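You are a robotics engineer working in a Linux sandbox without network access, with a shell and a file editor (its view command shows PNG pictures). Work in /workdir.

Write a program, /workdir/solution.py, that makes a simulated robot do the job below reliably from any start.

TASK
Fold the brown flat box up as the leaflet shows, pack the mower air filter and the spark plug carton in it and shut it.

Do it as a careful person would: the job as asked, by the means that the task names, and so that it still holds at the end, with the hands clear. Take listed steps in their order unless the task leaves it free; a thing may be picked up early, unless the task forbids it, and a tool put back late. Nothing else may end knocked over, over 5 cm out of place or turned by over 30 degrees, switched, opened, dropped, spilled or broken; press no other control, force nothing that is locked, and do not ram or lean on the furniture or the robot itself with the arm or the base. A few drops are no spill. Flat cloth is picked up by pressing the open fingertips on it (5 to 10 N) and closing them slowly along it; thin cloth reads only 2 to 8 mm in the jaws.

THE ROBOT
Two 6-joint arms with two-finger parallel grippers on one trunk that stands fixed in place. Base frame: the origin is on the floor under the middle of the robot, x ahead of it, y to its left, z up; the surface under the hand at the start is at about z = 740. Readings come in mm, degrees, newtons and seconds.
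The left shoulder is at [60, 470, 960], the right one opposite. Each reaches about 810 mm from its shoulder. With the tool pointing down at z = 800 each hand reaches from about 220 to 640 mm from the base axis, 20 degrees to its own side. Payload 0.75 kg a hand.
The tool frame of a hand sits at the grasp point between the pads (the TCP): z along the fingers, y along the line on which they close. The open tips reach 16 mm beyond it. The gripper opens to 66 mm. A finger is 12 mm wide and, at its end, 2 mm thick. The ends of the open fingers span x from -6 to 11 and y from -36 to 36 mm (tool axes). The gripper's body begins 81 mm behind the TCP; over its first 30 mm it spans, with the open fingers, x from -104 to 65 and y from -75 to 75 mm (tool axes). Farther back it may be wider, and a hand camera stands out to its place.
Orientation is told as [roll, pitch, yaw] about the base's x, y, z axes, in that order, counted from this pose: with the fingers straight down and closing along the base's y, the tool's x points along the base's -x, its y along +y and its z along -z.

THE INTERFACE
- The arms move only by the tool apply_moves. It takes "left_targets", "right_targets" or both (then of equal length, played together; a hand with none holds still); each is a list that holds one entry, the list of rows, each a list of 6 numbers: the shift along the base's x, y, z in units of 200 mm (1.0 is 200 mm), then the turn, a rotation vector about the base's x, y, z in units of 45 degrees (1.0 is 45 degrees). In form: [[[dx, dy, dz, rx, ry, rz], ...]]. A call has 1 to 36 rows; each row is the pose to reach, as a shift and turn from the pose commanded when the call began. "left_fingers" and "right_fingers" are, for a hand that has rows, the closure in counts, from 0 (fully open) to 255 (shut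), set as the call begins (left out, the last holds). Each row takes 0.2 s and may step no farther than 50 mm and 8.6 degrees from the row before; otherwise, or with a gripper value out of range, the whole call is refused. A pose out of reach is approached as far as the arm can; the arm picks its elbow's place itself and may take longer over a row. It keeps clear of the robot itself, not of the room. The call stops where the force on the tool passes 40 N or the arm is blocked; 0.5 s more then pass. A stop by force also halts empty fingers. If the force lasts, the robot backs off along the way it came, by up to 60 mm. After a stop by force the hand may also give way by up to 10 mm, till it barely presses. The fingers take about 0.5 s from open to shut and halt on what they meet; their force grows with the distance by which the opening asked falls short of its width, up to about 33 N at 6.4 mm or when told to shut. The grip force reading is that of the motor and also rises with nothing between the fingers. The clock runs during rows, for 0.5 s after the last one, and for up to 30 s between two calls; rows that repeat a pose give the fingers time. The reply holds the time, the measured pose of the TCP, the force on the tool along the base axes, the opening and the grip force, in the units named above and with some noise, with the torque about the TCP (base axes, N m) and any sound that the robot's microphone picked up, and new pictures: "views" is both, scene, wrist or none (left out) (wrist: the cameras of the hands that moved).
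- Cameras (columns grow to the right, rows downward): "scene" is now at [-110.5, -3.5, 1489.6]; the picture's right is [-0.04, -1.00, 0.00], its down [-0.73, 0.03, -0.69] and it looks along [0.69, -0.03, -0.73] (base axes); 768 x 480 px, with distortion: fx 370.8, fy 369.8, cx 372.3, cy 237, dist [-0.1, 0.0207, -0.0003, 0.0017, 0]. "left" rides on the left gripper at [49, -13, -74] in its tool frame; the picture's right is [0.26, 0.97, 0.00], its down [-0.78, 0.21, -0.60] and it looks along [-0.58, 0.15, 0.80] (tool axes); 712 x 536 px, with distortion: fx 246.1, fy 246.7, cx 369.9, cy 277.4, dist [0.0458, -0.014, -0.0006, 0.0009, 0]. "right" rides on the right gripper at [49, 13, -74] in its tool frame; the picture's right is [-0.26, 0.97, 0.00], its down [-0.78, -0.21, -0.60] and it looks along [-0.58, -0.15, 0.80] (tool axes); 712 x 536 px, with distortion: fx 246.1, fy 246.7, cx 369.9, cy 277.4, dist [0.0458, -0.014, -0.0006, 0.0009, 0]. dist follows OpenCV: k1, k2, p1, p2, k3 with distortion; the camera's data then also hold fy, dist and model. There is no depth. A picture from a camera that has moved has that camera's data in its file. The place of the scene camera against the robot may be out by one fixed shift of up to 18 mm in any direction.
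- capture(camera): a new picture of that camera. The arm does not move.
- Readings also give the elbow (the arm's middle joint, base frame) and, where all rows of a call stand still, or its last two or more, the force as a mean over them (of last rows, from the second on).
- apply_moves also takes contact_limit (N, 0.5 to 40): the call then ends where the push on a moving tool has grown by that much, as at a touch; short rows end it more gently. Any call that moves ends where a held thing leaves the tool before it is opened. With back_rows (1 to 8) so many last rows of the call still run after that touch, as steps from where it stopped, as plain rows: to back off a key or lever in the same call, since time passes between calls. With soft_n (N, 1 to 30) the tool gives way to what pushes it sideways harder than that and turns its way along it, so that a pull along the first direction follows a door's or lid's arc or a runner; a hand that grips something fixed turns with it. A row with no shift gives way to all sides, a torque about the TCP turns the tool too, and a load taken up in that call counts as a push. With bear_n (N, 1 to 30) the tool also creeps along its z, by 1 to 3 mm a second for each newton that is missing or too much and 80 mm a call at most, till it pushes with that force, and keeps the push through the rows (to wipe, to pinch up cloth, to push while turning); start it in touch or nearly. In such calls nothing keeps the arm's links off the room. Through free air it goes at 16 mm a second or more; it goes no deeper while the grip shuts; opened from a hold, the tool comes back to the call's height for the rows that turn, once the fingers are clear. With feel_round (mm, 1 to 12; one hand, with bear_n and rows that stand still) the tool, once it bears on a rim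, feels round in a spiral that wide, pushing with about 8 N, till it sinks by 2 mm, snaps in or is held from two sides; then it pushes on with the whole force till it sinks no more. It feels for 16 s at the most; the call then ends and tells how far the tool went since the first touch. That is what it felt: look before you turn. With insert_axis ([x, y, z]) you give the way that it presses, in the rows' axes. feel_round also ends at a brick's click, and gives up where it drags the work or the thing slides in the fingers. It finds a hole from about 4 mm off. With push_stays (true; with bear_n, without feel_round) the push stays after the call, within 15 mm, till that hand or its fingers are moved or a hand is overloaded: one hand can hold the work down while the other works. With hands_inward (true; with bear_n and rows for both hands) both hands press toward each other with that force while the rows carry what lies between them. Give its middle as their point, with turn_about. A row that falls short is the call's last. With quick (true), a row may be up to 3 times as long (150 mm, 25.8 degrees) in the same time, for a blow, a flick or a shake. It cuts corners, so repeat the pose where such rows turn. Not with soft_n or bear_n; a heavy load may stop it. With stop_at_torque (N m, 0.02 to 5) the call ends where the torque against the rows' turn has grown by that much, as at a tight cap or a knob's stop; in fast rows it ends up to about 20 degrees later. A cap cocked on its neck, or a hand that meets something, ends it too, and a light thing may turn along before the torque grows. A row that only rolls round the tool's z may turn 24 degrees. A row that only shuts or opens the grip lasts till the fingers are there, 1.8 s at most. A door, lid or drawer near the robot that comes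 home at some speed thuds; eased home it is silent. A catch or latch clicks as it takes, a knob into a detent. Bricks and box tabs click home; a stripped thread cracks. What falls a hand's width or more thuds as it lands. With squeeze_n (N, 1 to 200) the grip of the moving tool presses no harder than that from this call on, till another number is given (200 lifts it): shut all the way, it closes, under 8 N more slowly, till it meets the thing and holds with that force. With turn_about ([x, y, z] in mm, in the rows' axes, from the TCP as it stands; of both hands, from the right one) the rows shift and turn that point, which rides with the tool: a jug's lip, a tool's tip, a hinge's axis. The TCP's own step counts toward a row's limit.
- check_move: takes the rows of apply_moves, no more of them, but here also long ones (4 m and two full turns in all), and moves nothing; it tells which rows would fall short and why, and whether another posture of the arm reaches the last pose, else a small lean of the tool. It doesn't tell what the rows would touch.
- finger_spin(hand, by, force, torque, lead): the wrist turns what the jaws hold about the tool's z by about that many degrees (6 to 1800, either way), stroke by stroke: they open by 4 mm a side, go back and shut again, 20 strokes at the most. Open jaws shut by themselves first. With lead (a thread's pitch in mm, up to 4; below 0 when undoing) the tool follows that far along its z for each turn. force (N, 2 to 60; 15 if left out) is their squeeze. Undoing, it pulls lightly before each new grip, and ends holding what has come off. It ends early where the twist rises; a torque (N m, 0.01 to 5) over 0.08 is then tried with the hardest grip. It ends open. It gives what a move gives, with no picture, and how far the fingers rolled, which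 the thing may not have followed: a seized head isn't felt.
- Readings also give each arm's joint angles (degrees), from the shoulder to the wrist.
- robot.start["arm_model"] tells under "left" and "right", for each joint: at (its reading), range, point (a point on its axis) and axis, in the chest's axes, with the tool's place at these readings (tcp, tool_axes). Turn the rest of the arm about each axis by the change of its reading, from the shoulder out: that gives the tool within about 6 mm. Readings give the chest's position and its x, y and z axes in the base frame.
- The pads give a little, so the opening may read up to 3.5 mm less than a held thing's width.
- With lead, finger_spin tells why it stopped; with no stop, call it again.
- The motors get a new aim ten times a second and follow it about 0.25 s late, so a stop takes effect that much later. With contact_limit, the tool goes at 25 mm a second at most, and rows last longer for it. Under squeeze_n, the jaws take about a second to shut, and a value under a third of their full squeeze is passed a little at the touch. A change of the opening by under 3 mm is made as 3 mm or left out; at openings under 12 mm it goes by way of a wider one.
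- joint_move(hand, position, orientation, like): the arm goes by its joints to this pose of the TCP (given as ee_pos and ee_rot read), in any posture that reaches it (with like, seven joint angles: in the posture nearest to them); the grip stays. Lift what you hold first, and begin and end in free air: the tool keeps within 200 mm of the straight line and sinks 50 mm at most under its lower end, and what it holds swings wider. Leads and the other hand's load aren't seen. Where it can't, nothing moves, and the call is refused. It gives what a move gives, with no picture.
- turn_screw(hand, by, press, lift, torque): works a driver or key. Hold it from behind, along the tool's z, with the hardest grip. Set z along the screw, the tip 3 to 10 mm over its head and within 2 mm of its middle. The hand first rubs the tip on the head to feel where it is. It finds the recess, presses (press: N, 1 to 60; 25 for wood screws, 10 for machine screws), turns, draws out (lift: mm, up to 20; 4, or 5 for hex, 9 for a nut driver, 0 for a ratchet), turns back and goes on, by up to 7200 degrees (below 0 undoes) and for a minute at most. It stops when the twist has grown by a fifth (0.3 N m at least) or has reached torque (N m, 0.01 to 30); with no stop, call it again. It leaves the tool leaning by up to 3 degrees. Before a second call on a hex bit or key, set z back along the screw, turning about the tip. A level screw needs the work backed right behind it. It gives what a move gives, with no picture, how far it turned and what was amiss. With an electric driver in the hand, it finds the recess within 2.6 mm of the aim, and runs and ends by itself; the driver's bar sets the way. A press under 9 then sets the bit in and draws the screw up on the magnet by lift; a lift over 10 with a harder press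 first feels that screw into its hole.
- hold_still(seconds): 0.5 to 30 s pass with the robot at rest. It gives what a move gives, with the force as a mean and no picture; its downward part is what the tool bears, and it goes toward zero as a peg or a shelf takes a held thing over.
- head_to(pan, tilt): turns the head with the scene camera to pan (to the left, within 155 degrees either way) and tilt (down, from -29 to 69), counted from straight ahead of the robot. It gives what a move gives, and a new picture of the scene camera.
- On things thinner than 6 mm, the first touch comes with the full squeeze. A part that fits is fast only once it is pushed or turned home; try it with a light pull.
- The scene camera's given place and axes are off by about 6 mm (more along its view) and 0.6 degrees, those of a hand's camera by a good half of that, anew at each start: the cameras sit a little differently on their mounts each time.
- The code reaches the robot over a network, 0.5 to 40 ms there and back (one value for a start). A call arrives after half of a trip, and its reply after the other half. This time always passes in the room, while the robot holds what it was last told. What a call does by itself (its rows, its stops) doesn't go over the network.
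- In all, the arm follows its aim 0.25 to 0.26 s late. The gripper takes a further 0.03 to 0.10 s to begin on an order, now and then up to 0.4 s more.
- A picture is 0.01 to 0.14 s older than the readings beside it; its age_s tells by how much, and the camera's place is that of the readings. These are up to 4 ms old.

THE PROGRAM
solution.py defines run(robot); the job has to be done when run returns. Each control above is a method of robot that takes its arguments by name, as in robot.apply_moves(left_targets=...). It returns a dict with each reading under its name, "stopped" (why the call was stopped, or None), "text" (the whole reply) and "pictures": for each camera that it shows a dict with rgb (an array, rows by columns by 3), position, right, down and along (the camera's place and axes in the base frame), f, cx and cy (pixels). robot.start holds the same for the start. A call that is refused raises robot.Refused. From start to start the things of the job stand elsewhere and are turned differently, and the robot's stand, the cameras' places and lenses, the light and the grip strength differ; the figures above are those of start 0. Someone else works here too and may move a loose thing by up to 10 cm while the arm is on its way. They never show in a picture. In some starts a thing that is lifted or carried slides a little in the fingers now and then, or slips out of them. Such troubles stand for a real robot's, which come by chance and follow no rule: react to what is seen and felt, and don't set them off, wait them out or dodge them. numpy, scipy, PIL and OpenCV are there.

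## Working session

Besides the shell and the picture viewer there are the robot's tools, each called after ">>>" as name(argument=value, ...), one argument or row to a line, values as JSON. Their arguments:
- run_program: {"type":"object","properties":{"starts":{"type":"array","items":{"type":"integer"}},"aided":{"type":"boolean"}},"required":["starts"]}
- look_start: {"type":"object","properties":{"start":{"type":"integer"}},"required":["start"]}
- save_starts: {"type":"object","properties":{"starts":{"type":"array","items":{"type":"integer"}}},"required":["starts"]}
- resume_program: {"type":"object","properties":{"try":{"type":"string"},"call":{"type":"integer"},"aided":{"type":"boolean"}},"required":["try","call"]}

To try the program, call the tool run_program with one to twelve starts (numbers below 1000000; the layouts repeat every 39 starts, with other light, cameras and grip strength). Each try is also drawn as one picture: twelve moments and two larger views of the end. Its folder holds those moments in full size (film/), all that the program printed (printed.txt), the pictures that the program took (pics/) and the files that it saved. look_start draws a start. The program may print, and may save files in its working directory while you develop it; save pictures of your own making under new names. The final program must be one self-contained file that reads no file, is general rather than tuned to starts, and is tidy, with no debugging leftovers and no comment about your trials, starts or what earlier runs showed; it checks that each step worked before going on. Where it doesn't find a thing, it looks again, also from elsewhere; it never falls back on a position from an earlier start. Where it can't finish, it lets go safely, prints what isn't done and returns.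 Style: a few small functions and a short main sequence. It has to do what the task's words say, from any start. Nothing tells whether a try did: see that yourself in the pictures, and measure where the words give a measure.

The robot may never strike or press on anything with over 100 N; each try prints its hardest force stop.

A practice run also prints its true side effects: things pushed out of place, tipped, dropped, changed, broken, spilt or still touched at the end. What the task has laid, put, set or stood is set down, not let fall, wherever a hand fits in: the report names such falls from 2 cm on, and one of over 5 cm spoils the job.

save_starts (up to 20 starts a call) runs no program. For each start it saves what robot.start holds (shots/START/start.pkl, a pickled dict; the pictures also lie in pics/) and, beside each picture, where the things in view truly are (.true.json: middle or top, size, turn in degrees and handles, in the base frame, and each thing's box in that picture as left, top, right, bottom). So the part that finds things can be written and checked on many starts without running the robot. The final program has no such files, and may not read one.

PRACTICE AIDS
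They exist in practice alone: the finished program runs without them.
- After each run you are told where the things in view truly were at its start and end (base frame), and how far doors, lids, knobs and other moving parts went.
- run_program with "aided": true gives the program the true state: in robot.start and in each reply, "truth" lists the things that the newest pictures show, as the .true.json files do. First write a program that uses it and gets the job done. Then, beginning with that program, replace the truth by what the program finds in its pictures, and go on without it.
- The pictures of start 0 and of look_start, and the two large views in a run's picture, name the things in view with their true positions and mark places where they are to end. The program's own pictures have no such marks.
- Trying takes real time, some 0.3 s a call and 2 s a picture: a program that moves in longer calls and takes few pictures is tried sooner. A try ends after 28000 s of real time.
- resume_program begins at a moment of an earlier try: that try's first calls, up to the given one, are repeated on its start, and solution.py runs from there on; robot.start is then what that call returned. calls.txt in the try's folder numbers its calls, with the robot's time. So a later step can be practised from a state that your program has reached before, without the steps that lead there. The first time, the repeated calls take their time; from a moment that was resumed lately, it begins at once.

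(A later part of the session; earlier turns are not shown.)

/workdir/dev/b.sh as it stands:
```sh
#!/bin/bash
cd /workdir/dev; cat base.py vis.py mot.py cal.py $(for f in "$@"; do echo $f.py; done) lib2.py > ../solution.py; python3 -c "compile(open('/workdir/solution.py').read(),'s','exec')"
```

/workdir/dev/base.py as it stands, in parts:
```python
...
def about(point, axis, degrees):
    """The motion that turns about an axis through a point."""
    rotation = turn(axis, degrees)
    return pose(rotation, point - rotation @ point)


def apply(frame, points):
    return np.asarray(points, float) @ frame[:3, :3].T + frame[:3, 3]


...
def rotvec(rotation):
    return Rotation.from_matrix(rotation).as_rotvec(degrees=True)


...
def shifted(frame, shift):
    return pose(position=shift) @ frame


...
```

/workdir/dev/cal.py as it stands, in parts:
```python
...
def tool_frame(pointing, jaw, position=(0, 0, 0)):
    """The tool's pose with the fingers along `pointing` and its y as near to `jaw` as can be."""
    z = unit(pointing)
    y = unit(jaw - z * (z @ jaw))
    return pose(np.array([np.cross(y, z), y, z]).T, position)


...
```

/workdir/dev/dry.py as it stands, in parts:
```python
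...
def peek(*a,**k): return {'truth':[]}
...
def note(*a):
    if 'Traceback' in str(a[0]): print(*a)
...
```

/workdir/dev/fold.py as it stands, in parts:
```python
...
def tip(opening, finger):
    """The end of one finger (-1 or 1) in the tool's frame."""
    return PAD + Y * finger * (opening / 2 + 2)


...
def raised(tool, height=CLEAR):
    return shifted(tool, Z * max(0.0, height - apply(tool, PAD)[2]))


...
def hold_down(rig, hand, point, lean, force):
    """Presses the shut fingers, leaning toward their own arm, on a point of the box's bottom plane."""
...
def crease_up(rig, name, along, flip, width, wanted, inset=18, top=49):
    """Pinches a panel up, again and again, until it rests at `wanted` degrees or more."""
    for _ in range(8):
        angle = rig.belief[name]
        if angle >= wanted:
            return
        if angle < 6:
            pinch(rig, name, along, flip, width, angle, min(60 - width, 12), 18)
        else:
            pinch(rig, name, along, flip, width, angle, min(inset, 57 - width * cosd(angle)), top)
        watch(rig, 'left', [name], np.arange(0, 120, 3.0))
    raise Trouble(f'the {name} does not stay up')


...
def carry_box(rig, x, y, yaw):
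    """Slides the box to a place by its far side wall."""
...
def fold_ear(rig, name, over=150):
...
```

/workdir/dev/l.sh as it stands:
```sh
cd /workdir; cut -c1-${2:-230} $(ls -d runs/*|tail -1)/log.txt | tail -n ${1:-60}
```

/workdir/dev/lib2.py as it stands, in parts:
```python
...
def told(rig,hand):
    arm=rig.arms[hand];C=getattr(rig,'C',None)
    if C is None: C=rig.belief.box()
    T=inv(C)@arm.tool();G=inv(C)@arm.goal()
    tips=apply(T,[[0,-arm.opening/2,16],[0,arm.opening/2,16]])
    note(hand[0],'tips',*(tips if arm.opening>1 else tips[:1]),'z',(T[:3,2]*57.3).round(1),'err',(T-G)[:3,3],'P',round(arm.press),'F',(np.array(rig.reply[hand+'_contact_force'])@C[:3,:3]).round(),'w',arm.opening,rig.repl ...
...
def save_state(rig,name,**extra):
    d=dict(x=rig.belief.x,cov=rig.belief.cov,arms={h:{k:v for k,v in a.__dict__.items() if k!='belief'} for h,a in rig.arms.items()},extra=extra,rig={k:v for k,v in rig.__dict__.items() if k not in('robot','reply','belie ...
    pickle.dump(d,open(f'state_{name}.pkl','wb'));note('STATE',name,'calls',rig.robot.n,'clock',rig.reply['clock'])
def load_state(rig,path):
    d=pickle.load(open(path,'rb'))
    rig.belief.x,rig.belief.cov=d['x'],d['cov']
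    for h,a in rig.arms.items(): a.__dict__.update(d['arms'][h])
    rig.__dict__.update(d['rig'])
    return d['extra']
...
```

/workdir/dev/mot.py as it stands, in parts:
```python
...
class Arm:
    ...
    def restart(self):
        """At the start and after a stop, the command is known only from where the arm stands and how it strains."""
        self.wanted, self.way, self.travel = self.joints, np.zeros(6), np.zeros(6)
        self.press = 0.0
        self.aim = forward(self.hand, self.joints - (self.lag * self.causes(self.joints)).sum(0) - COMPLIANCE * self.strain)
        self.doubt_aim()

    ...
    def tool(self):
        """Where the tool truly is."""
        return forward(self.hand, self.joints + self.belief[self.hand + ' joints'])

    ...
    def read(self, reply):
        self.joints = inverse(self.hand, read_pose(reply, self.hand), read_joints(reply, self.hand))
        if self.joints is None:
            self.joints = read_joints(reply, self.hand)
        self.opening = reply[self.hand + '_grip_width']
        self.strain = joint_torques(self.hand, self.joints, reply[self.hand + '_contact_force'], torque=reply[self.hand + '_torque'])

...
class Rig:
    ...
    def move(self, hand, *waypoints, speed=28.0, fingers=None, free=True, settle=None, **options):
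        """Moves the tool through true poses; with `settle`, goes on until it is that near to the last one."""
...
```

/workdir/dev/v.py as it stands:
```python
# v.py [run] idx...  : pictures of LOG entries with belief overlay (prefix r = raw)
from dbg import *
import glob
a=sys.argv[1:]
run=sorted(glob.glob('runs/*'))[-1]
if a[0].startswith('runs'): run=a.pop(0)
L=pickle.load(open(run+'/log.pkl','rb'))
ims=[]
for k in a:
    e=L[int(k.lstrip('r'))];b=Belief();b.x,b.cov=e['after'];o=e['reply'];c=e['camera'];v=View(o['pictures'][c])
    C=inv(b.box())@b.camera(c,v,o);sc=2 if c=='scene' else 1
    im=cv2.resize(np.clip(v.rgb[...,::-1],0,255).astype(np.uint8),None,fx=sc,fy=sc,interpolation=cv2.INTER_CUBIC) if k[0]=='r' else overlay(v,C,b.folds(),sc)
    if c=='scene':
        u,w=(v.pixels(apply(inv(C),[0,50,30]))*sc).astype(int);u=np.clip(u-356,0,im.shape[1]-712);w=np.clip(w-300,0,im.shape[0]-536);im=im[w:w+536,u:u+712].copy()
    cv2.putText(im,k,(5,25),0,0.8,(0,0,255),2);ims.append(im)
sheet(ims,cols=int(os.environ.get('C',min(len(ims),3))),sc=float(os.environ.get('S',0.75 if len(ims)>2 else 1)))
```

```bash
cd /workdir && cat > dev/e16.py <<'E'
import re
def main(rig):
    load_state(rig,'/workdir/runs/029_start4/state_b.pkl')
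    for hand in ('left','right'):
      arm=rig.arms[hand]
      for y,jaw,lean in ((200,-X,0),(200,X,0),(420,-X,0),(420,X,0),(300,X,0),(200,Y,0)) if hand=='left' else ((0,Y,0),(-150,Y,0),(-150,X,0),(-150,-X,0)):
        out=[]
        for z in (800,775,756,740,725):
            G=tool_frame(-Z,jaw,[330,y,z]);H=shifted(G,-X*150)
            rows=[[*(T[:3,3]-arm.aim[:3,3])/200,*rotvec(T[:3,:3]@arm.aim[:3,:3].T)/45] for T in (raised(G),G,H)]
            o=rig.robot.check_move(**{hand+'_targets':[rows]})
            m=re.findall(r'short by ([\d.]+) mm',o['text'])
            out.append((z,[180+float(k) for k in m]))
        note(hand,y,jaw,out)
    note(o['text'])
E
dev/b.sh h2 fold e16
```

```text
(no output)
```

>>> resume_program(
  try="runs/029_start4",
  call=100,
)

```text
start 4: the program ran to its end; ended at 187 s after 50 calls; force stops 0; side effects: none; picture: runs/031_start4/film.png
truly, at the start (base frame, mm): brown flat box middle [303.0, 89.0, 741.0], turned 20.0 degrees; mower air filter middle [387.0, -162.0, 750.0], turned -9.0 degrees; brown flat box inside top [302.0, 91.0, 743.0], turned 20.0 degrees; spark plug carton middle [323.0, -303.0, 751.0], turned -81.0 degrees; brown flat box right side middle [412.0, 129.0, 741.0], turned to 0.0 degrees (shut 90.0, open 0.0); brown flat box front wall middle [340.0, -11.0, 741.0], turned to -0.0 degrees (shut 90.0, open 0.0); brown flat box wall top middle [349.0, -37.0, 741.0], turned to -0.0 degrees (shut 90.0, open 0.0); brown flat box right front ear middle [449.0, 28.0, 741.0], turned to -0.0 degrees (shut 90.0, open 0.0); brown flat box back wall middle [266.0, 189.0, 741.0], turned to -0.0 degrees (shut 90.0, open 0.0); brown flat box inner wall middle [359.0, -62.0, 741.0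], turned to -0.0 degrees (shut 90.0, open 0.0); brown flat box left side middle [194.0, 49.0, 741.0], turned to 0.0 degrees (shut 90.0, open 0.0); brown flat box right back ear middle [375.0, 228.0, 741.0], turned to 0.0 degrees (shut 90.0, open 0.0); brown flat box left front ear middle [231.0, -52.0, 741.0], turned to -0.0 degrees (shut 90.0, open 0.0); leaflet middle [635.0, 157.0, 873.0], turned -86.0 degrees; brown flat box lid middle [231.0, 284.0, 741.0], turned to -0.0 degrees (shut 90.0, open 0.0); brown flat box right lid wing middle [330.0, 323.0, 741.0], turned to 0.0 degrees (shut 90.0, open 0.0)
truly, at the end (base frame, mm): brown flat box middle [317.0, 175.0, 741.0], turned 21.0 degrees; mower air filter middle [387.0, -162.0, 750.0], turned -9.0 degrees; brown flat box inside top [316.0, 176.0, 743.0], turned 21.0 degrees; spark plug carton middle [323.0, -303.0, 751.0], turned -81.0 degrees; brown flat box right side middle [405.0, 209.0, 766.0], turned to 83.3 degrees (shut 90.0, open 0.0); brown flat box right front ear middle [444.0, 109.0, 766.0], turned to -0.1 degrees (shut 90.0, open 0.0); brown flat box right back ear middle [366.0, 308.0, 766.0], turned to 0.3 degrees (shut 90.0, open 0.0); brown flat box front wall middle [356.0, 76.0, 742.0], turned to 0.7 degrees (shut 90.0, open 0.0); brown flat box back wall middle [278.0, 274.0, 742.0], turned to 0.0 degrees (shut 90.0, open 0.0); brown flat box wall top middle [366.0, 50.0, 742.0], turned to 0.3 degrees (shut 90.0, open 0.0); brown flat box inner wall middle [376.0, 24.0, 743.0], turned to 0.3 degrees (shut 90.0, open 0.0); brown flat box left side middle [209.0, 132.0, 742.0], turned to 0.3 degrees (shut 90.0, open 0.0); leaflet middle [635.0, 157.0, 873.0], turned -86.0 degrees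; brown flat box right lid wing middle [338.0, 409.0, 742.0], turned to 0.0 degrees (shut 90.0, open 0.0); brown flat box lid middle [241.0, 368.0, 742.0], turned to -0.0 degrees (shut 90.0, open 0.0); brown flat box left front ear middle [248.0, 32.0, 742.0], turned to 0.4 degrees (shut 90.0, open 0.0)
truly, parts that move: brown flat box right side turns from 90 (shut) to 0 (open) degrees: 0 at the start, 0 to 83.3 on the way, 83.3 at the end; brown flat box front wall turns from 90 (shut) to 0 (open) degrees: -0 at the start, -0 to 0.7 on the way, 0.7 at the end; brown flat box wall top turns from 90 (shut) to 0 (open) degrees: -0 at the start, -0 to 0.3 on the way, 0.3 at the end; brown flat box right front ear turns from 90 (shut) to 0 (open) degrees: -0 at the start, -0.1 to -0 on the way, -0.1 at the end; brown flat box back wall turns from 90 (shut) to 0 (open) degrees: -0 at the start, -0 to -0 on the way, 0 at the end; brown flat box inner wall turns from 90 (shut) to 0 (open) degrees: -0 at the start, -0 to 0.3 on the way, 0.3 at the end; brown flat box left side turns from 90 (shut) to 0 (open) degrees: 0 at the start, 0 to 0.3 on the way, 0.3 at the end; brown flat box right back ear turns from 90 (shut) to 0 (open) degrees: 0 at the start, 0 to 0.3 on the way, 0.3 at the end
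```

```bash
cd /workdir && dev/l.sh 30 400
```

```text
left 200 [-1. -0. -0.] [(800, [233.0]), (775, [238.0]), (756, [250.0]), (740, [255.0]), (725, [255.0])]
left 200 [1. 0. 0.] [(800, [233.0]), (775, [240.0]), (756, [252.0]), (740, [253.0]), (725, [253.0])]
left 420 [-1. -0. -0.] [(800, [240.0]), (775, [245.0]), (756, [250.0]), (740, [255.0]), (725, [255.0])]
left 420 [1. 0. 0.] [(800, [239.0]), (775, [244.0]), (756, [252.0]), (740, [254.0]), (725, [254.0])]
left 300 [1. 0. 0.] [(800, [234.0]), (775, [239.0]), (756, [252.0]), (740, [253.0]), (725, [253.0])]
left 200 [0. 1. 0.] [(800, [197.0]), (775, [208.0]), (756, [236.0]), (740, [244.0]), (725, [244.0])]
right 0 [0. 1. 0.] [(800, [198.0]), (775, [206.0]), (756, [240.0]), (740, [243.0]), (725, [243.0])]
right -150 [0. 1. 0.] [(800, [199.0]), (775, [207.0]), (756, [243.0]), (740, [244.0]), (725, [244.0])]
right -150 [1. 0. 0.] [(800, [236.0]), (775, [240.0]), (756, [257.0]), (740, [257.0]), (725, [257.0])]
right -150 [-1. -0. -0.] [(800, [236.0]), (775, [240.0]), (756, [257.0]), (740, [257.0]), (725, [257.0])]
right hand would fall short: row 3 (row 3: the arm would meet the robot's body; short by 77.0 mm and 0.0 degrees; no clear posture reaches the last pose from here)
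```

```bash
cd /workdir && python3 - <<'E'
import json,glob,numpy as np
rows=[]
names={}
for s in range(39):
    T={}
    for f in glob.glob(f'shots/{s}/pics/*.true.json'):
        for t in json.load(open(f))['things']: T[t['name']]=t
    for n in T: names[n]=names.get(n,0)+1
    l=T.get('leaflet');b=T['brown flat box'];f=T.get('mower air filter');c=T.get('spark plug carton')
    if s==0: print(l)
    rows.append((l['centre'][0] if l else 0,s,l and l['centre'],l and l['yaw'],b['centre'][:2],b['yaw'],f and (f['centre'],f['yaw']),c and (c['centre'],c['yaw'])))
for r in sorted(rows)[:39]: print(*r[1:])
print({k:v for k,v in names.items() if not k.startswith('brown')})
E
```

```text
None
0 None None [329.0, 146.0] 19.0 ([343.0, -204.0, 750.0], 54.0) ([496.0, -172.0, 751.0], -91.0)
1 None None [383.0, 195.0] 2.0 ([464.0, -156.0, 750.0], 149.0) ([269.0, -52.0, 751.0], 90.0)
2 None None [392.0, 81.0] 23.0 ([446.0, -226.0, 750.0], 77.0) ([325.0, -197.0, 751.0], -41.0)
3 None None [431.0, 70.0] 29.0 ([643.0, -135.0, 750.0], -83.0) ([343.0, -189.0, 751.0], -89.0)
7 None None [391.0, 110.0] 2.0 ([510.0, -188.0, 750.0], -15.0) ([377.0, -115.0, 751.0], 13.0)
8 None None [399.0, 126.0] -10.0 ([492.0, -189.0, 750.0], 15.0) ([328.0, -219.0, 751.0], -158.0)
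9 None None [319.0, 85.0] 27.0 ([553.0, -159.0, 750.0], -129.0) ([384.0, -216.0, 751.0], 173.0)
10 None None [430.0, 237.0] 14.0 ([404.0, -150.0, 750.0], 3.0) ([396.0, -37.0, 751.0], -176.0)
12 None None [361.0, 162.0] 6.0 ([579.0, -130.0, 750.0], 106.0) ([475.0, -115.0, 751.0], -133.0)
13 None None [418.0, 196.0] 9.0 ([435.0, -179.0, 750.0], 122.0) ([311.0, -158.0, 751.0], 27.0)
14 None None [354.0, 114.0] -15.0 ([466.0, -150.0, 750.0], 58.0) ([301.0, -147.0, 751.0], -177.0)
15 None None [408.0, 246.0] 16.0 ([333.0, -150.0, 750.0], 124.0) ([310.0, -24.0, 751.0], -10.0)
16 None None [450.0, 197.0] 11.0 ([615.0, -124.0, 750.0], -84.0) ([463.0, -118.0, 751.0], 29.0)
17 None None [436.0, 63.0] -1.0 ([310.0, -307.0, 750.0], 108.0) ([468.0, -246.0, 751.0], 68.0)
18 None None [360.0, 61.0] -1.0 ([563.0, -129.0, 750.0], 94.0) ([367.0, -234.0, 751.0], 146.0)
19 None None [455.0, 212.0] 11.0 ([493.0, -66.0, 750.0], 143.0) ([347.0, -91.0, 751.0], -104.0)
20 None None [346.0, 64.0] 17.0 ([467.0, -205.0, 750.0], -112.0) ([294.0, -251.0, 751.0], -153.0)
21 None None [462.0, 165.0] -8.0 ([355.0, -94.0, 750.0], 161.0) ([502.0, -179.0, 751.0], 151.0)
22 None None [399.0, 81.0] 12.0 ([425.0, -201.0, 750.0], -102.0) ([338.0, -306.0, 751.0], -118.0)
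23 None None [391.0, 222.0] 2.0 ([448.0, -196.0, 750.0], 41.0) ([306.0, -149.0, 751.0], -179.0)
24 None None [422.0, 206.0] 17.0 ([500.0, -153.0, 750.0], 95.0) ([314.0, -35.0, 751.0], -157.0)
25 None None [381.0, 101.0] 18.0 ([513.0, -179.0, 750.0], 126.0) ([344.0, -223.0, 751.0], 106.0)
27 None None [436.0, 105.0] 3.0 ([484.0, -247.0, 750.0], -113.0) ([373.0, -165.0, 751.0], 48.0)
28 None None [420.0, 160.0] 4.0 ([460.0, -182.0, 750.0], 152.0) ([340.0, -144.0, 751.0], -68.0)
29 None None [385.0, 104.0] -33.0 ([467.0, -210.0, 750.0], 155.0) ([309.0, -168.0, 751.0], -173.0)
32 None None [351.0, -9.0] 22.0 ([505.0, -251.0, 750.0], -115.0) ([294.0, -255.0, 751.0], 153.0)
33 None None [381.0, 98.0] 7.0 ([511.0, -191.0, 750.0], 162.0) ([367.0, -178.0, 751.0], -71.0)
35 None None [399.0, 118.0] -10.0 ([489.0, -144.0, 750.0], -6.0) ([402.0, -239.0, 751.0], 9.0)
36 None None [414.0, 175.0] 6.0 ([352.0, -60.0, 750.0], -21.0) ([444.0, -81.0, 751.0], -84.0)
37 None None [445.0, 82.0] -4.0 ([323.0, -275.0, 750.0], 23.0) ([477.0, -244.0, 751.0], 70.0)
38 None None [349.0, 74.0] 15.0 ([522.0, -163.0, 750.0], -54.0) ([376.0, -250.0, 751.0], 92.0)
11 [610.0, 28.0, 873.0] -88.0 [352.0, 88.0] -5.0 ([343.0, -278.0, 750.0], 153.0) ([341.0, -179.0, 751.0], 36.0)
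34 [624.0, 62.0, 873.0] -93.0 [285.0, 38.0] -14.0 ([409.0, -241.0, 750.0], -155.0) ([307.0, -240.0, 751.0], 80.0)
4 [635.0, 157.0, 873.0] -86.0 [303.0, 89.0] 20.0 ([387.0, -162.0, 750.0], -9.0) ([323.0, -303.0, 751.0], -81.0)
30 [635.0, 277.0, 873.0] -93.0 [331.0, 191.0] -19.0 ([515.0, -109.0, 750.0], -141.0) ([350.0, -41.0, 751.0], 179.0)
5 [640.0, 102.0, 873.0] -94.0 [342.0, 196.0] 29.0 ([410.0, -107.0, 750.0], -73.0) ([297.0, -127.0, 751.0], -179.0)
26 [651.0, 261.0, 873.0] -90.0 [327.0, 145.0] 28.0 ([495.0, -190.0, 750.0], -6.0) ([366.0, -116.0, 751.0], 158.0)
6 [663.0, 208.0, 873.0] -92.0 [339.0, 129.0] 35.0 ([542.0, -98.0, 750.0], -34.0) ([369.0, -225.0, 751.0], 145.0)
31 [671.0, 186.0, 873.0] -101.0 [261.0, 80.0] 10.0 ([444.0, -126.0, 750.0], 46.0) ([342.0, -314.0, 751.0], -72.0)
{'mower air filter': 39, 'spark plug carton': 39, 'leaflet': 8, 'hank of rope': 1}
```

```bash
cd /workdir && cat > dev/e15.py <<'E'
def main(rig):
    load_state(rig,'/workdir/runs/029_start4/state_b.pkl')
    carry_box(rig,378,200,0)
    crease_up(rig,'side-',0,-1,49.2,78)
    save_state(rig,'c')
    hold_down(rig,'right',(0,-168),35,10)
    for name in ('front ear+','front ear-','back ear+','back ear-'):
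        fold_ear(rig,name)
    save_state(rig,'d')
E
sed -i 's/for _ in range(8):\n        angle/for _ in range(5):\n        angle/' dev/fold.py; python3 - <<'E'
s=open('/workdir/dev/fold.py').read()
s=s.replace("for _ in range(8):\n        angle","for _ in range(5):\n        angle")
open('/workdir/dev/fold.py','w').write(s)
E
dev/b.sh h2 fold e15 && python3 dev/dry.py
```

```text
dry ok
```

>>> resume_program(
  try="runs/029_start4",
  call=100,
  aided=true,
)

```text
start 4: the program ran to its end; ended at 478 s after 124 calls; force stops 0; side effects: spares box inner is still touched; picture: runs/032_start4/film.png
truly, at the start (base frame, mm): brown flat box middle [303.0, 89.0, 741.0], turned 20.0 degrees; mower air filter middle [387.0, -162.0, 750.0], turned -9.0 degrees; brown flat box inside top [302.0, 91.0, 743.0], turned 20.0 degrees; spark plug carton middle [323.0, -303.0, 751.0], turned -81.0 degrees; brown flat box right side middle [412.0, 129.0, 741.0], turned to 0.0 degrees (shut 90.0, open 0.0); brown flat box front wall middle [340.0, -11.0, 741.0], turned to -0.0 degrees (shut 90.0, open 0.0); brown flat box wall top middle [349.0, -37.0, 741.0], turned to -0.0 degrees (shut 90.0, open 0.0); brown flat box right front ear middle [449.0, 28.0, 741.0], turned to -0.0 degrees (shut 90.0, open 0.0); brown flat box back wall middle [266.0, 189.0, 741.0], turned to -0.0 degrees (shut 90.0, open 0.0); brown flat box inner wall middle [359.0, -62.0, 741.0], turned to -0.0 degrees (shut 90.0, open 0.0); brown flat box left side middle [194.0, 49.0, 741.0], turned to 0.0 degrees (shut 90.0, open 0.0); brown flat box right back ear middle [375.0, 228.0, 741.0], turned to 0.0 degrees (shut 90.0, open 0.0); brown flat box left front ear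 middle [231.0, -52.0, 741.0], turned to -0.0 degrees (shut 90.0, open 0.0); leaflet middle [635.0, 157.0, 873.0], turned -86.0 degrees; brown flat box lid middle [231.0, 284.0, 741.0], turned to -0.0 degrees (shut 90.0, open 0.0); brown flat box right lid wing middle [330.0, 323.0, 741.0], turned to 0.0 degrees (shut 90.0, open 0.0)
truly, at the end (base frame, mm): brown flat box middle [392.0, 222.0, 742.0], turned 7.0 degrees; mower air filter middle [387.0, -162.0, 750.0], turned -9.0 degrees; brown flat box inside top [391.0, 223.0, 743.0], turned 7.0 degrees; spark plug carton middle [323.0, -303.0, 751.0], turned -81.0 degrees; brown flat box inner wall middle [411.0, 61.0, 742.0], turned to -0.1 degrees (shut 90.0, open 0.0); brown flat box wall top middle [408.0, 88.0, 742.0], turned to -0.0 degrees (shut 90.0, open 0.0); brown flat box left back ear middle [315.0, 294.0, 769.0], turned to 84.3 degrees (shut 90.0, open 0.0); brown flat box left front ear middle [335.0, 125.0, 769.0], turned to 67.9 degrees (shut 90.0, open 0.0); brown flat box front wall middle [405.0, 116.0, 742.0], turned to 0.2 degrees (shut 90.0, open 0.0); brown flat box left side middle [298.0, 210.0, 766.0], turned to 82.4 degrees (shut 90.0, open 0.0); brown flat box back wall middle [379.0, 327.0, 742.0], turned to -0.1 degrees (shut 90.0, open 0.0); brown flat box right back ear middle [449.0, 310.0, 769.0], turned to 83.5 degrees (shut 90.0, open 0.0); brown flat box right front ear middle [499.0, 126.0, 766.0], turned to -0.2 degrees (shut 90.0, open 0.0); brown flat box left lid wing middle [261.0, 418.0, 742.0], turned to 1.3 degrees (shut 90.0, open 0.0); brown flat box lid middle [367.0, 427.0, 741.0], turned to 0.1 degrees (shut 90.0, open 0.0); brown flat box right side middle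 [486.0, 233.0, 766.0], turned to 82.5 degrees (shut 90.0, open 0.0)
truly, parts that move: brown flat box right side turns from 90 (shut) to 0 (open) degrees: 0 at the start, 0 to 83.4 on the way, 82.5 at the end; brown flat box front wall turns from 90 (shut) to 0 (open) degrees: -0 at the start, -1.4 to 0.7 on the way, 0.2 at the end; brown flat box wall top turns from 90 (shut) to 0 (open) degrees: -0 at the start, -0.9 to 0.3 on the way, -0 at the end; brown flat box right front ear turns from 90 (shut) to 0 (open) degrees: -0 at the start, -0.2 to -0 on the way, -0.2 at the end; brown flat box back wall turns from 90 (shut) to 0 (open) degrees: -0 at the start, -2.4 to 0.1 on the way, -0.1 at the end; brown flat box inner wall turns from 90 (shut) to 0 (open) degrees: -0 at the start, -0.7 to 0.3 on the way, -0.1 at the end; brown flat box left side turns from 90 (shut) to 0 (open) degrees: 0 at the start, 0 to 138.9 on the way, 82.4 at the end; brown flat box right back ear turns from 90 (shut) to 0 (open) degrees: 0 at the start, 0 to 143.5 on the way, 83.5 at the end
```

```bash
cd /workdir; dev/l.sh 250 170 | grep -v "P 0 F\|P 10 F"
```

```text
grip True
LOOK 0 left 50 (350, 0.2798768087395902) [378.2 199.    0.9] side+=84 | TRUE [377.0, 203.0, 742.0] 2 t0 side+=83.0
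  cheat 49 [377.8 200.7   1.1]
l tips [55.6  2.5 -0.9] [-9.5  2.7  2.3] z [ -2.8   0.1 -57.2] err [ 0.9 -1.2  0.9] P 24 F [-2.  1. 24.] w 65.2 0.1 t 205.1
l tips [50.   2.2 -0.8] [-6.2  2.5  2. ] z [ -2.8  -0.  -57.2] err [ 2.7 -1.4  0.8] P 24 F [ 6. -3. 20.] w 56.3 14.9 t 206.4
l tips [46.   3.  19.6] [-6.4  3.2  2.6] z [ 17.7  -0.  -54.5] err [ 4.1 -0.7  0.5] P 24 F [ 9. -8. 26.] w 55.1 13.7 t 208.9
PEEK 1  208.9 [374.0, 203.0, 741.0] 1 t0 side+=83.0 side-=24.7
PEEK 2 held 208.9 [375.0, 203.0, 741.0] 1 t0 side+=83.0 side-=24.9
scan ['side-'] 6:-12 9:-6 12:-2 15:0 18:-3
LOOK 3 left 81 (396, 0.32055266067759025) [383.3 198.5   0.4] side+=83 side-=14 | TRUE [383.0, 200.0, 742.0] 1 t0 side+=82.9 side-=7.8
  cheat 84 [384.1 198.4   0.4]
l tips [57.3  3.1  0.6] [-8.2  2.6  1.9] z [ -1.1  -0.2 -57.3] err [ 0.2 -0.9  0.3] P 21 F [-2.  1. 24.] w 65.5 0.1 t 234.2
l tips [49.2  2.5  1.3] [-6.8  2.5  2.2] z [ -0.9   0.  -57.3] err [ 0.8 -1.3  0.8] P 21 F [ 1. -3. 18.] w 56.0 9.0 t 236.1
l tips [45.9  2.9 17.1] [-6.8  2.8  2.6] z [ 15.2   0.3 -55.2] err [ 2.1 -1.   0.3] P 21 F [ 6. -8. 25.] w 54.7 9.1 t 238.2
PEEK 4  238.2 [381.0, 200.0, 741.0] 1 t0 side+=82.9 side-=27.6
l tips [37.6  3.6 31.3] [-6.5  3.5  3.1] z [ 30.9   0.1 -48.3] err [ 3.1 -0.3 -0.1] P 21 F [ 8. -7. 22.] w 52.4 8.8 t 240.6
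PEEK 5  240.6 [381.0, 199.0, 741.0] 1 t0 side+=82.9 side-=47.3
l tips [27.3  4.  40.5] [-3.7  4.1  4. ] z [ 43.7  -0.1 -37. ] err [ 6.3  0.3 -1.4] P 21 F [14. -8. 23.] w 47.9 8.4 t 242.7
PEEK 6  242.7 [381.0, 199.0, 741.0] 1 t0 side+=82.9 side-=63.7
PEEK 7 held 242.7 [386.0, 199.0, 741.0] 1 t0 side+=82.8 side-=58.8
scan ['side-'] 30:0 33:-2
LOOK 8 left 89 (388, 0.35414361085155766) [391.  196.8   0.6] side+=83 side-=32 | TRUE [390.0, 199.0, 742.0] 2 t0 side+=82.8 side-=30.4
  cheat 88 [391.4 197.    0.7]
l tips [51.4  3.8  1.1] [-14.3   3.6   2.2] z [ -0.9   0.  -57.3] err [ 0.4 -0.1  0.7] P 21 F [ 0.  0. 21.] w 65.7 0.1 t 267.1
l tips [42.9  3.2  1.3] [-11.5   3.3   2.4] z [ -1.2  -0.  -57.3] err [ 1.6 -0.5  0.9] P 21 F [ 1. -3. 15.] w 54.4 9.5 t 268.6
l tips [36.3  3.9 16.3] [-11.9   3.9   2.9] z [ 15.4   0.3 -55.2] err [0.9 0.  0.3] P 21 F [ 6. -6. 24.] w 50.0 9.4 t 270.8
PEEK 9  270.8 [387.0, 198.0, 741.0] 1 t0 side+=82.8 side-=53.7
l tips [24.8  4.8 25.8] [-10.5   4.6   3.4] z [ 30.7   0.4 -48.4] err [ 0.6  0.8 -1.8] P 21 F [ 5. -4. 22.] w 41.9 6.2 t 273.1
PEEK 10  273.1 [387.0, 198.0, 741.0] 1 t0 side+=82.8 side-=79.3
l tips [-0.   5.1 14. ] [-8.6  5.   4.5] z [ 42.7   0.9 -38.2] err [ -4.7   1.  -12.1] P 21 F [-3. -1. 15.] w 12.8 0.3 t 275.3
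PEEK 11  275.3 [387.0, 198.0, 741.0] 1 t0 side+=82.8 side-=127.7
l tips [-1.7  4.9  7.2] [-3.1  4.9  5.5] z [ 43.    0.6 -37.9] err [ -2.9   0.9 -15.1] P 21 F [ 4. -7. 24.] w 2.2 18.2 t 276.8
PEEK 12 nut 276.8 [387.0, 198.0, 741.0] 1 t0 side+=82.8 side-=137.5 front ear-=-3.3
PEEK 13 held 276.8 [387.0, 198.0, 741.0] 1 t0 side+=82.8 side-=138.9 front ear-=-6.4
scan ['side-'] 45:0 48:-5
LOOK 14 left 27 (385, 0.9109242413657851) [393.1 197.   -0.5] side+=83 side-=45 | TRUE [350.0, 193.0, 929.0] -1 t64 back=-2.3 lid=-1.6 side+=82.8 side-=81.9
  cheat 0 [350. 193.  -1.]
STATE c calls 69 clock 305.5
grip False
PEEK 15  337.2 [402.0, 225.0, 742.0] -5 t0 side+=82.3 wing+=1.1 side-=81.5
LOOK 16 left 0  [350. 193.  -1.] back=-2 lid=-2 side+=83 front ear+=90 side-=82 | TRUE [402.0, 225.0, 742.0] -5 t0 side+=82.3 side-=81.5
  cheat 62 [402.2 221.1  -5.8]
grip True
stopped stopped in row 10 (left hand): the arm was blocked (hand on the other arm); the commanded pose is now the measured one
PEEK 17  371.0 [384.0, 223.0, 742.0] -2 t0 side+=82.3 wing+=1.1 side-=81.4 front ear-=23.1
LOOK 18 left 7 (525, 1.505028300752666) [404.3 228.1  -6. ] side+=83 side-=82 front ear-=90 | TRUE [382.0, 242.0, 742.0] 6 t0 side+=82.3 side-=82.5 front ear-=68.1
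  cheat 57 [383.1 239.1   5.1]
grip True
PEEK 19  416.5 [395.0, 233.0, 741.0] 13 t0 side+=83.2 back ear+=142.8 wing+=1.1 side-=82.5 front ear-=68.0
LOOK 20 left 21 (329, 1.4724844459127535) [380.5 230.2   7.6] side+=82 back ear+=90 side-=82 front ear-=68 | TRUE [396.0, 233.0, 742.0] 12 t0 side+=82.5 back ear+=83.5 wi
  cheat 72 [397.3 229.5  11.9]
grip True
PEEK 21  455.9 [390.0, 222.0, 742.0] 7 t0 side+=82.5 back ear+=83.5 side-=84.2 front ear-=67.9 back ear-=144.6 wing-=1.3
LOOK 22 left 113 (528, 0.6649474640546255) [392.7 219.8   6.4] side+=83 back ear+=84 wing+=1 side-=82 front ear-=68 back ear-=90 | TRUE [392.0, 222.0, 742.0] 7 t0 side+=8
  cheat 120 [392.5 219.9   6.4]
STATE d calls 124 clock 478.0
```

```bash
cd /workdir && grep -A12 "PEEK 13" runs/032_start4/log.txt | cut -c1-150; python3 dev/v.py r13 r14 r17 r19 r20 22
```

```text
PEEK 13 held 276.8 [387.0, 198.0, 741.0] 1 t0 side+=82.8 side-=138.9 front ear-=-6.4
l tips [-1.6  5.3  7. ] [-3.   5.3  5.3] z [ 43.2   0.6 -37.6] err [ -2.8   1.3 -15.3] P 10 F [-8.  2. 12.] w 2.2 18.1 t 293.7
l tips [ 6.9  5.6 15.9] [-3.5  5.5  4. ] z [ 43.1   0.6 -37.7] err [ -3.4   1.6 -16.8] P 10 F [-8.  0.  8.] w 15.7 0.1 t 295.0
l tips [14.7  6.3 25.5] [-4.1  5.9  4.1] z [ 43.    0.8 -37.9] err [ -4.4   2.1 -17.2] P 10 F [-7.  2. 12.] w 28.4 0.1 t 296.3
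l tips [22.4  7.  34.5] [-5.   6.4  3.8] z [ 42.7   0.9 -38.2] err [ -5.5   2.6 -18. ] P 10 F [-10.   3.  10.] w 41.2 0.0 t 297.6
l tips [31.1  7.2 44. ] [-5.   6.5  3.6] z [ 42.7   0.9 -38.2] err [ -5.8   2.8 -18.6] P 10 F [-10.   3.  10.] w 54.2 0.0 t 298.9
l tips [38.5  7.3 52. ] [-4.6  6.4  3.8] z [ 42.7   1.  -38.2] err [ -5.7   2.8 -19. ] P 10 F [-10.   3.  11.] w 64.6 0.0 t 300.1
l tips [47.   5.5 89.7] [ 3.9  4.3 39.5] z [ 43.5   0.3 -37.3] err [  2.6   1.  -27.5] P 0 F [-2.  2. -4.] w 66.1 0.1 t 302.2
l tips [ 54.6   6.7 112.5] [-11.5   7.7 114.6] z [ -1.9   0.3 -57.3] err [-3.7  2.3  5. ] P 0 F [-5.  5. -2.] w 66.1 0.0 t 305.5
scan ['side-'] 45:0 48:-5
LOOK 14 left 27 (385, 0.9109242413657851) [393.1 197.   -0.5] side+=83 side-=45 | TRUE [350.0, 193.0, 929.0] -1 t64 back=-2.3 lid=-1.6 side+=82.8 side
  cheat 0 [350. 193.  -1.]
STATE c calls 69 clock 305.5
```

View /workdir/tmp/v.png

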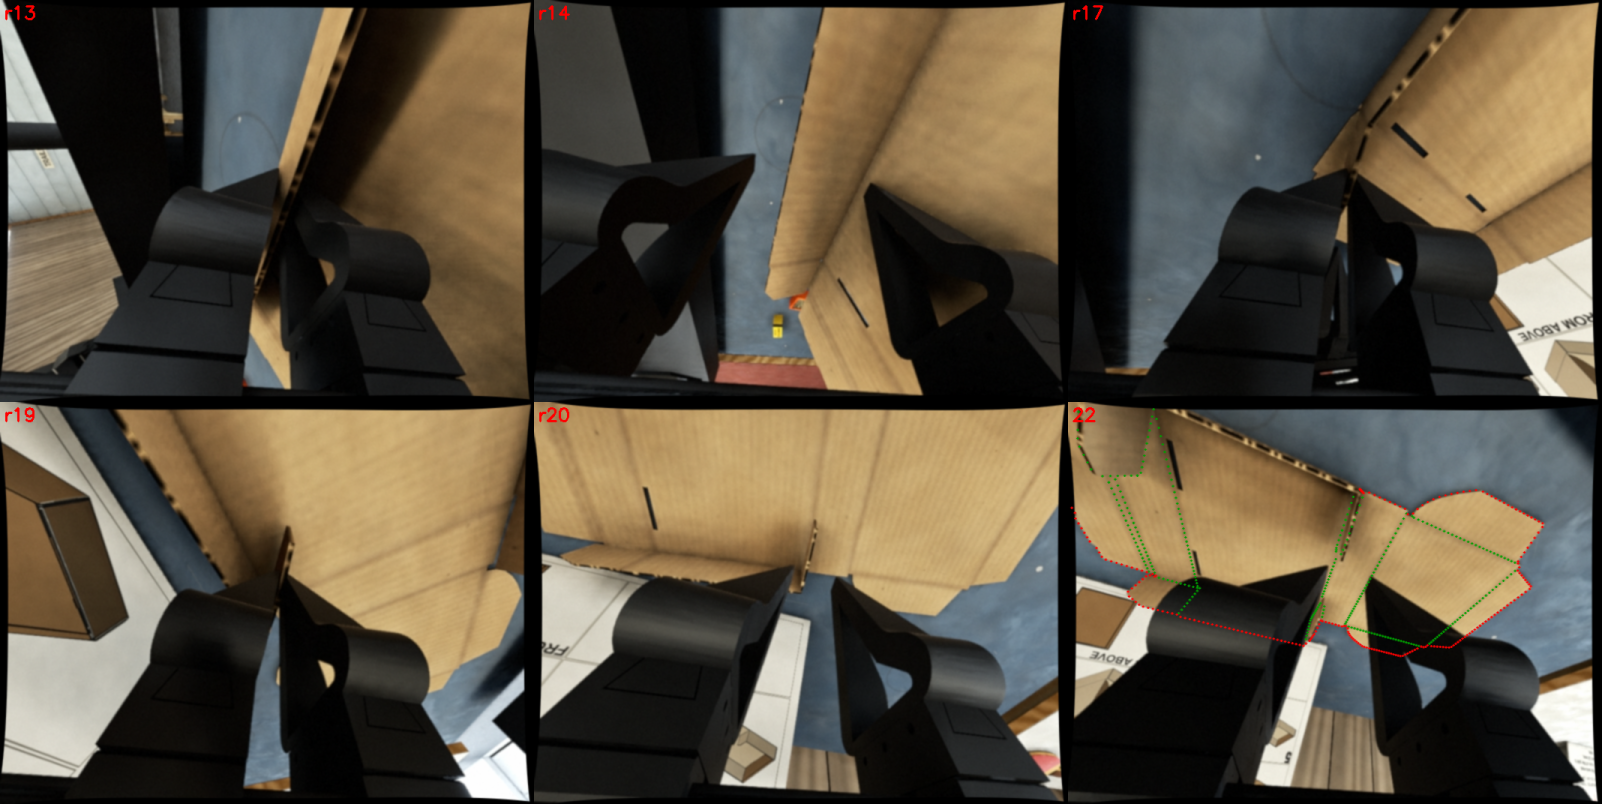

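```bash
cd /workdir && grep -n " 29[0-9]\.[0-9] s\| 30[0-9]\.[0-9] s" runs/032_start4/calls.txt | cut -c1-100; cat > dev/e16.py <<'E'
def main(rig):
    load_state(rig,'/workdir/runs/032_start4/state_c.pkl')
    arm=rig.arms['left'];arm.read(rig.robot.start)
    peek(rig,'scene');peek(rig,'left')
    for k in range(3):
        rig.reply=rig.robot.apply_moves(left_targets=[[[0,0,.05,0,0,0],[0,0,.1,0,0,0]]]);arm.read(rig.reply);told(rig,'left')
        peek(rig,'scene');peek(rig,'left')
E
dev/b.sh h2 fold e16
```

```text
159:159 292.3 s hold_still
160:160 292.3 s capture
161:161 293.7 s apply_moves
162:162 295.0 s apply_moves
163:163 296.3 s apply_moves
164:164 297.6 s apply_moves
165:165 298.9 s apply_moves
166:166 300.1 s apply_moves
167:167 302.2 s apply_moves
168:168 305.5 s apply_moves
169:169 305.5 s capture
```

>>> resume_program(
  try="runs/032_start4",
  call=166,
  aided=true,
)

```text
start 4: the program ran to its end; ended at 303 s after 11 calls; force stops 0; side effects: spares box is still touched; picture: runs/033_start4/film.png
truly, at the start (base frame, mm): brown flat box middle [303.0, 89.0, 741.0], turned 20.0 degrees; mower air filter middle [387.0, -162.0, 750.0], turned -9.0 degrees; brown flat box inside top [302.0, 91.0, 743.0], turned 20.0 degrees; spark plug carton middle [323.0, -303.0, 751.0], turned -81.0 degrees; brown flat box right side middle [412.0, 129.0, 741.0], turned to 0.0 degrees (shut 90.0, open 0.0); brown flat box front wall middle [340.0, -11.0, 741.0], turned to -0.0 degrees (shut 90.0, open 0.0); brown flat box wall top middle [349.0, -37.0, 741.0], turned to -0.0 degrees (shut 90.0, open 0.0); brown flat box right front ear middle [449.0, 28.0, 741.0], turned to -0.0 degrees (shut 90.0, open 0.0); brown flat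 box back wall middle [266.0, 189.0, 741.0], turned to -0.0 degrees (shut 90.0, open 0.0); brown flat box inner wall middle [359.0, -62.0, 741.0], turned to -0.0 degrees (shut 90.0, open 0.0); brown flat box left side middle [194.0, 49.0, 741.0], turned to 0.0 degrees (shut 90.0, open 0.0); brown flat box right back ear middle [375.0, 228.0, 741.0], turned to 0.0 degrees (shut 90.0, open 0.0); brown flat box left front ear middle [231.0, -52.0, 741.0], turned to -0.0 degrees (shut 90.0, open 0.0); leaflet middle [635.0, 157.0, 873.0], turned -86.0 degrees; brown flat box lid middle [231.0, 284.0, 741.0], turned to -0.0 degrees (shut 90.0, open 0.0); brown flat box right lid wing middle [330.0, 323.0, 741.0], turned to 0.0 degrees (shut 90.0, open 0.0)
truly, at the end (base frame, mm): brown flat box middle [381.0, 199.0, 786.0], turned 1.0 degrees; mower air filter middle [387.0, -162.0, 750.0], turned -9.0 degrees; brown flat box inside top [381.0, 201.0, 788.0], turned 1.0 degrees; spark plug carton middle [323.0, -303.0, 751.0], turned -81.0 degrees; brown flat box left side middle [285.0, 197.0, 808.0], turned to 82.6 degrees (shut 90.0, open 0.0); brown flat box left front ear middle [287.0, 89.0, 807.0], turned to -0.5 degrees (shut 90.0, open 0.0); brown flat box left back ear middle [283.0, 303.0, 808.0], turned to -0.5 degrees (shut 90.0, open 0.0); brown flat box front wall middle [383.0, 93.0, 786.0], turned to 0.2 degrees (shut 90.0, open 0.0); brown flat box back wall middle [378.0, 305.0, 786.0], turned to -2.4 degrees (shut 90.0, open 0.0); brown flat box wall top middle [384.0, 65.0, 786.0], turned to 0.3 degrees (shut 90.0, open 0.0); brown flat box inner wall middle [384.0, 38.0, 786.0], turned to 0.3 degrees (shut 90.0, open 0.0); brown flat box right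 side middle [474.0, 201.0, 814.0], turned to 82.8 degrees (shut 90.0, open 0.0); brown flat box right front ear middle [477.0, 94.0, 813.0], turned to -0.1 degrees (shut 90.0, open 0.0); brown flat box right back ear middle [472.0, 307.0, 814.0], turned to 0.3 degrees (shut 90.0, open 0.0); brown flat box left lid wing middle [271.0, 407.0, 777.0], turned to 0.3 degrees (shut 90.0, open 0.0); brown flat box lid middle [376.0, 406.0, 780.0], turned to -1.3 degrees (shut 90.0, open 0.0)
truly, parts that move: brown flat box right side turns from 90 (shut) to 0 (open) degrees: 0 at the start, 0 to 83.4 on the way, 82.8 at the end; brown flat box front wall turns from 90 (shut) to 0 (open) degrees: -0 at the start, -0 to 0.7 on the way, 0.2 at the end; brown flat box wall top turns from 90 (shut) to 0 (open) degrees: -0 at the start, -0 to 0.3 on the way, 0.3 at the end; brown flat box right front ear turns from 90 (shut) to 0 (open) degrees: -0 at the start, -0.1 to -0 on the way, -0.1 at the end; brown flat box back wall turns from 90 (shut) to 0 (open) degrees: -0 at the start, -2.4 to 0.1 on the way, -2.4 at the end; brown flat box inner wall turns from 90 (shut) to 0 (open) degrees: -0 at the start, -0 to 0.3 on the way, 0.3 at the end; brown flat box left side turns from 90 (shut) to 0 (open) degrees: 0 at the start, 0 to 138.9 on the way, 82.6 at the end; brown flat box right back ear turns from 90 (shut) to 0 (open) degrees: 0 at the start, 0 to 0.3 on the way, 0.3 at the end
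```

```bash
cd /workdir; dev/l.sh 30 170; python3 dev/v.py r0 r2 r6 r1 r3 r7
```

```text
PEEK 0  300.1 [387.0, 197.0, 741.0] 2 t0 side+=82.8 side-=82.7
PEEK 1  300.1 [387.0, 197.0, 741.0] 2 t0 side+=82.8 side-=82.7
l tips [45.6  5.2 56.1] [2.5 3.9 6. ] z [ 43.4   0.2 -37.4] err [-13.8  -0.4 -83. ] P 0 F [-7.  4. -6.] w 66.1 0.0 t 301.0
PEEK 2  301.0 [380.0, 199.0, 746.0] 1 t1 side+=82.8 side-=82.6
PEEK 3  301.0 [380.0, 199.0, 746.0] 1 t1 side+=82.8 side-=82.6
l tips [45.1  5.2 76. ] [ 1.9  4.1 25.9] z [ 43.4   0.2 -37.4] err [-14.4  -0.3 -63.1] P 0 F [-6.  5. -4.] w 66.1 0.1 t 302.0
PEEK 4  302.0 [381.0, 199.0, 766.0] 1 t1 back=-1.8 lid=-0.9 side+=82.8 side-=82.6
PEEK 5  302.0 [381.0, 199.0, 767.0] 1 t2 back=-1.8 lid=-0.9 side+=82.8 side-=82.6
l tips [45.1  5.3 95.4] [ 2.   4.  45.2] z [ 43.5   0.1 -37.3] err [-14.4  -0.3 -43.8] P 0 F [-4.  2. -4.] w 66.1 0.0 t 303.0
PEEK 6  303.0 [381.0, 199.0, 786.0] 1 t2 back=-2.4 lid=-1.3 side+=82.8 side-=82.6
PEEK 7  303.0 [381.0, 199.0, 786.0] 1 t2 back=-2.4 lid=-1.3 side+=82.8 side-=82.6
```

View /workdir/tmp/v.png

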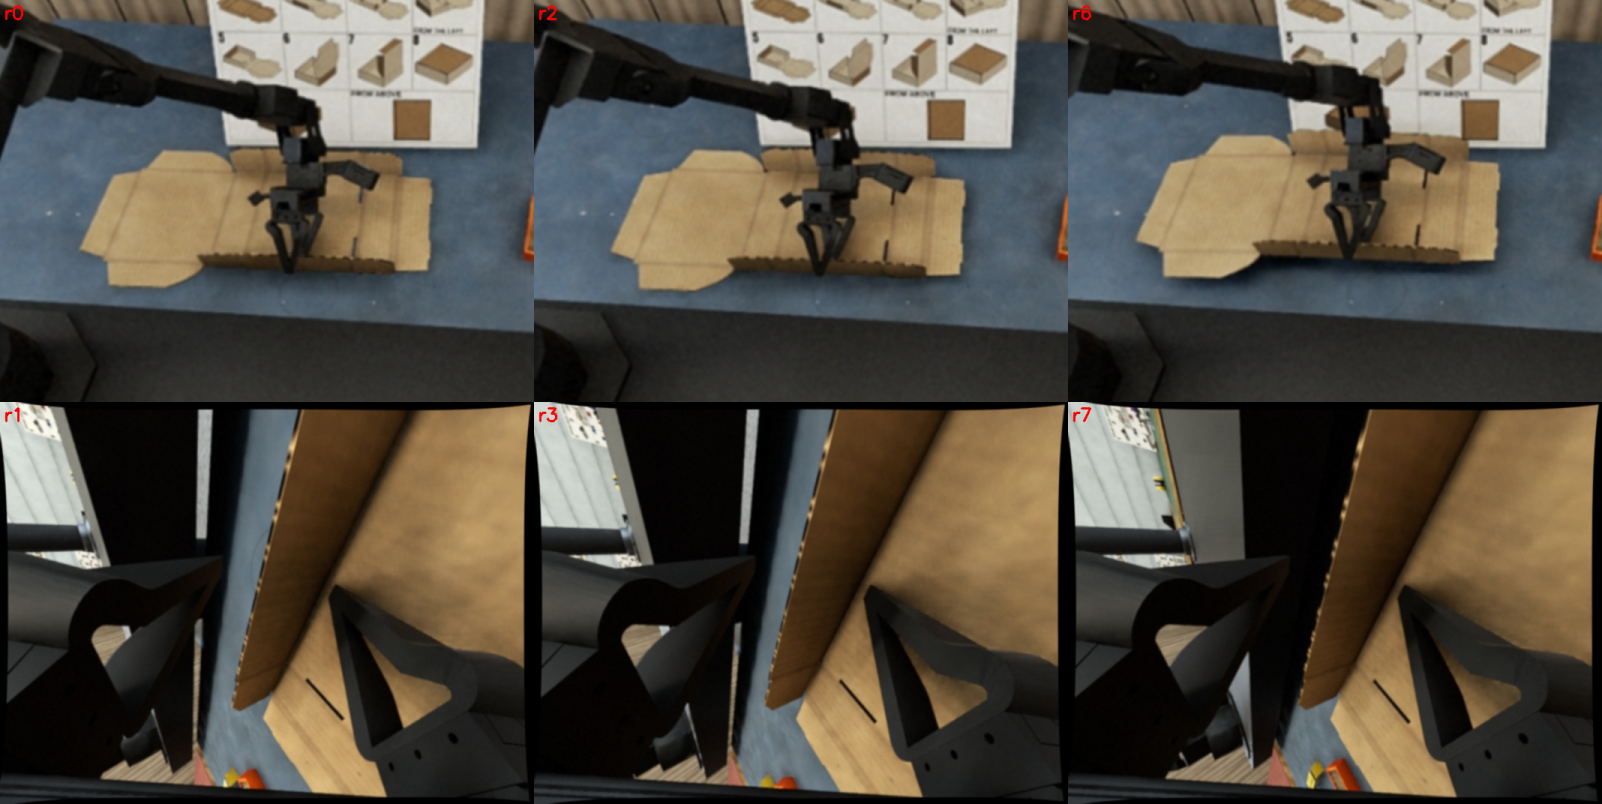

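```bash
cd /workdir && cat > dev/e16.py <<'E'
def main(rig):
    load_state(rig,'/workdir/runs/032_start4/state_c.pkl')
    arm=rig.arms['left'];arm.read(rig.robot.start);arm.restart()
    c=arm.contact=tip(66,1);T=arm.tool();p=apply(T,c)
    def test(tag):
        rig.move('left',shifted(T,Z*14),speed=5,free=False);peek(rig,'left',tag);rig.move('left',T,speed=3,free=False)
    test('plain')
    rig.move('left',T,press=6)
    rig.move('left',*[about(p,X,a)@T for a in (5,10,15,10,5,0,-5,-10,-15,-10,-5,0)],press=6,speed=6)
    test('rock x')
    rig.move('left',T,press=6)
    rig.move('left',*[about(p,Y,a)@T for a in (-8,-16,-24)],press=6,speed=6);peek(rig,'left','upright')
    rig.move('left',*[about(p,Y,a)@T for a in (-16,-8,0)],press=6,speed=6)
    test('rock y')
E
dev/b.sh h2 fold e16
```

```text
(no output)
```

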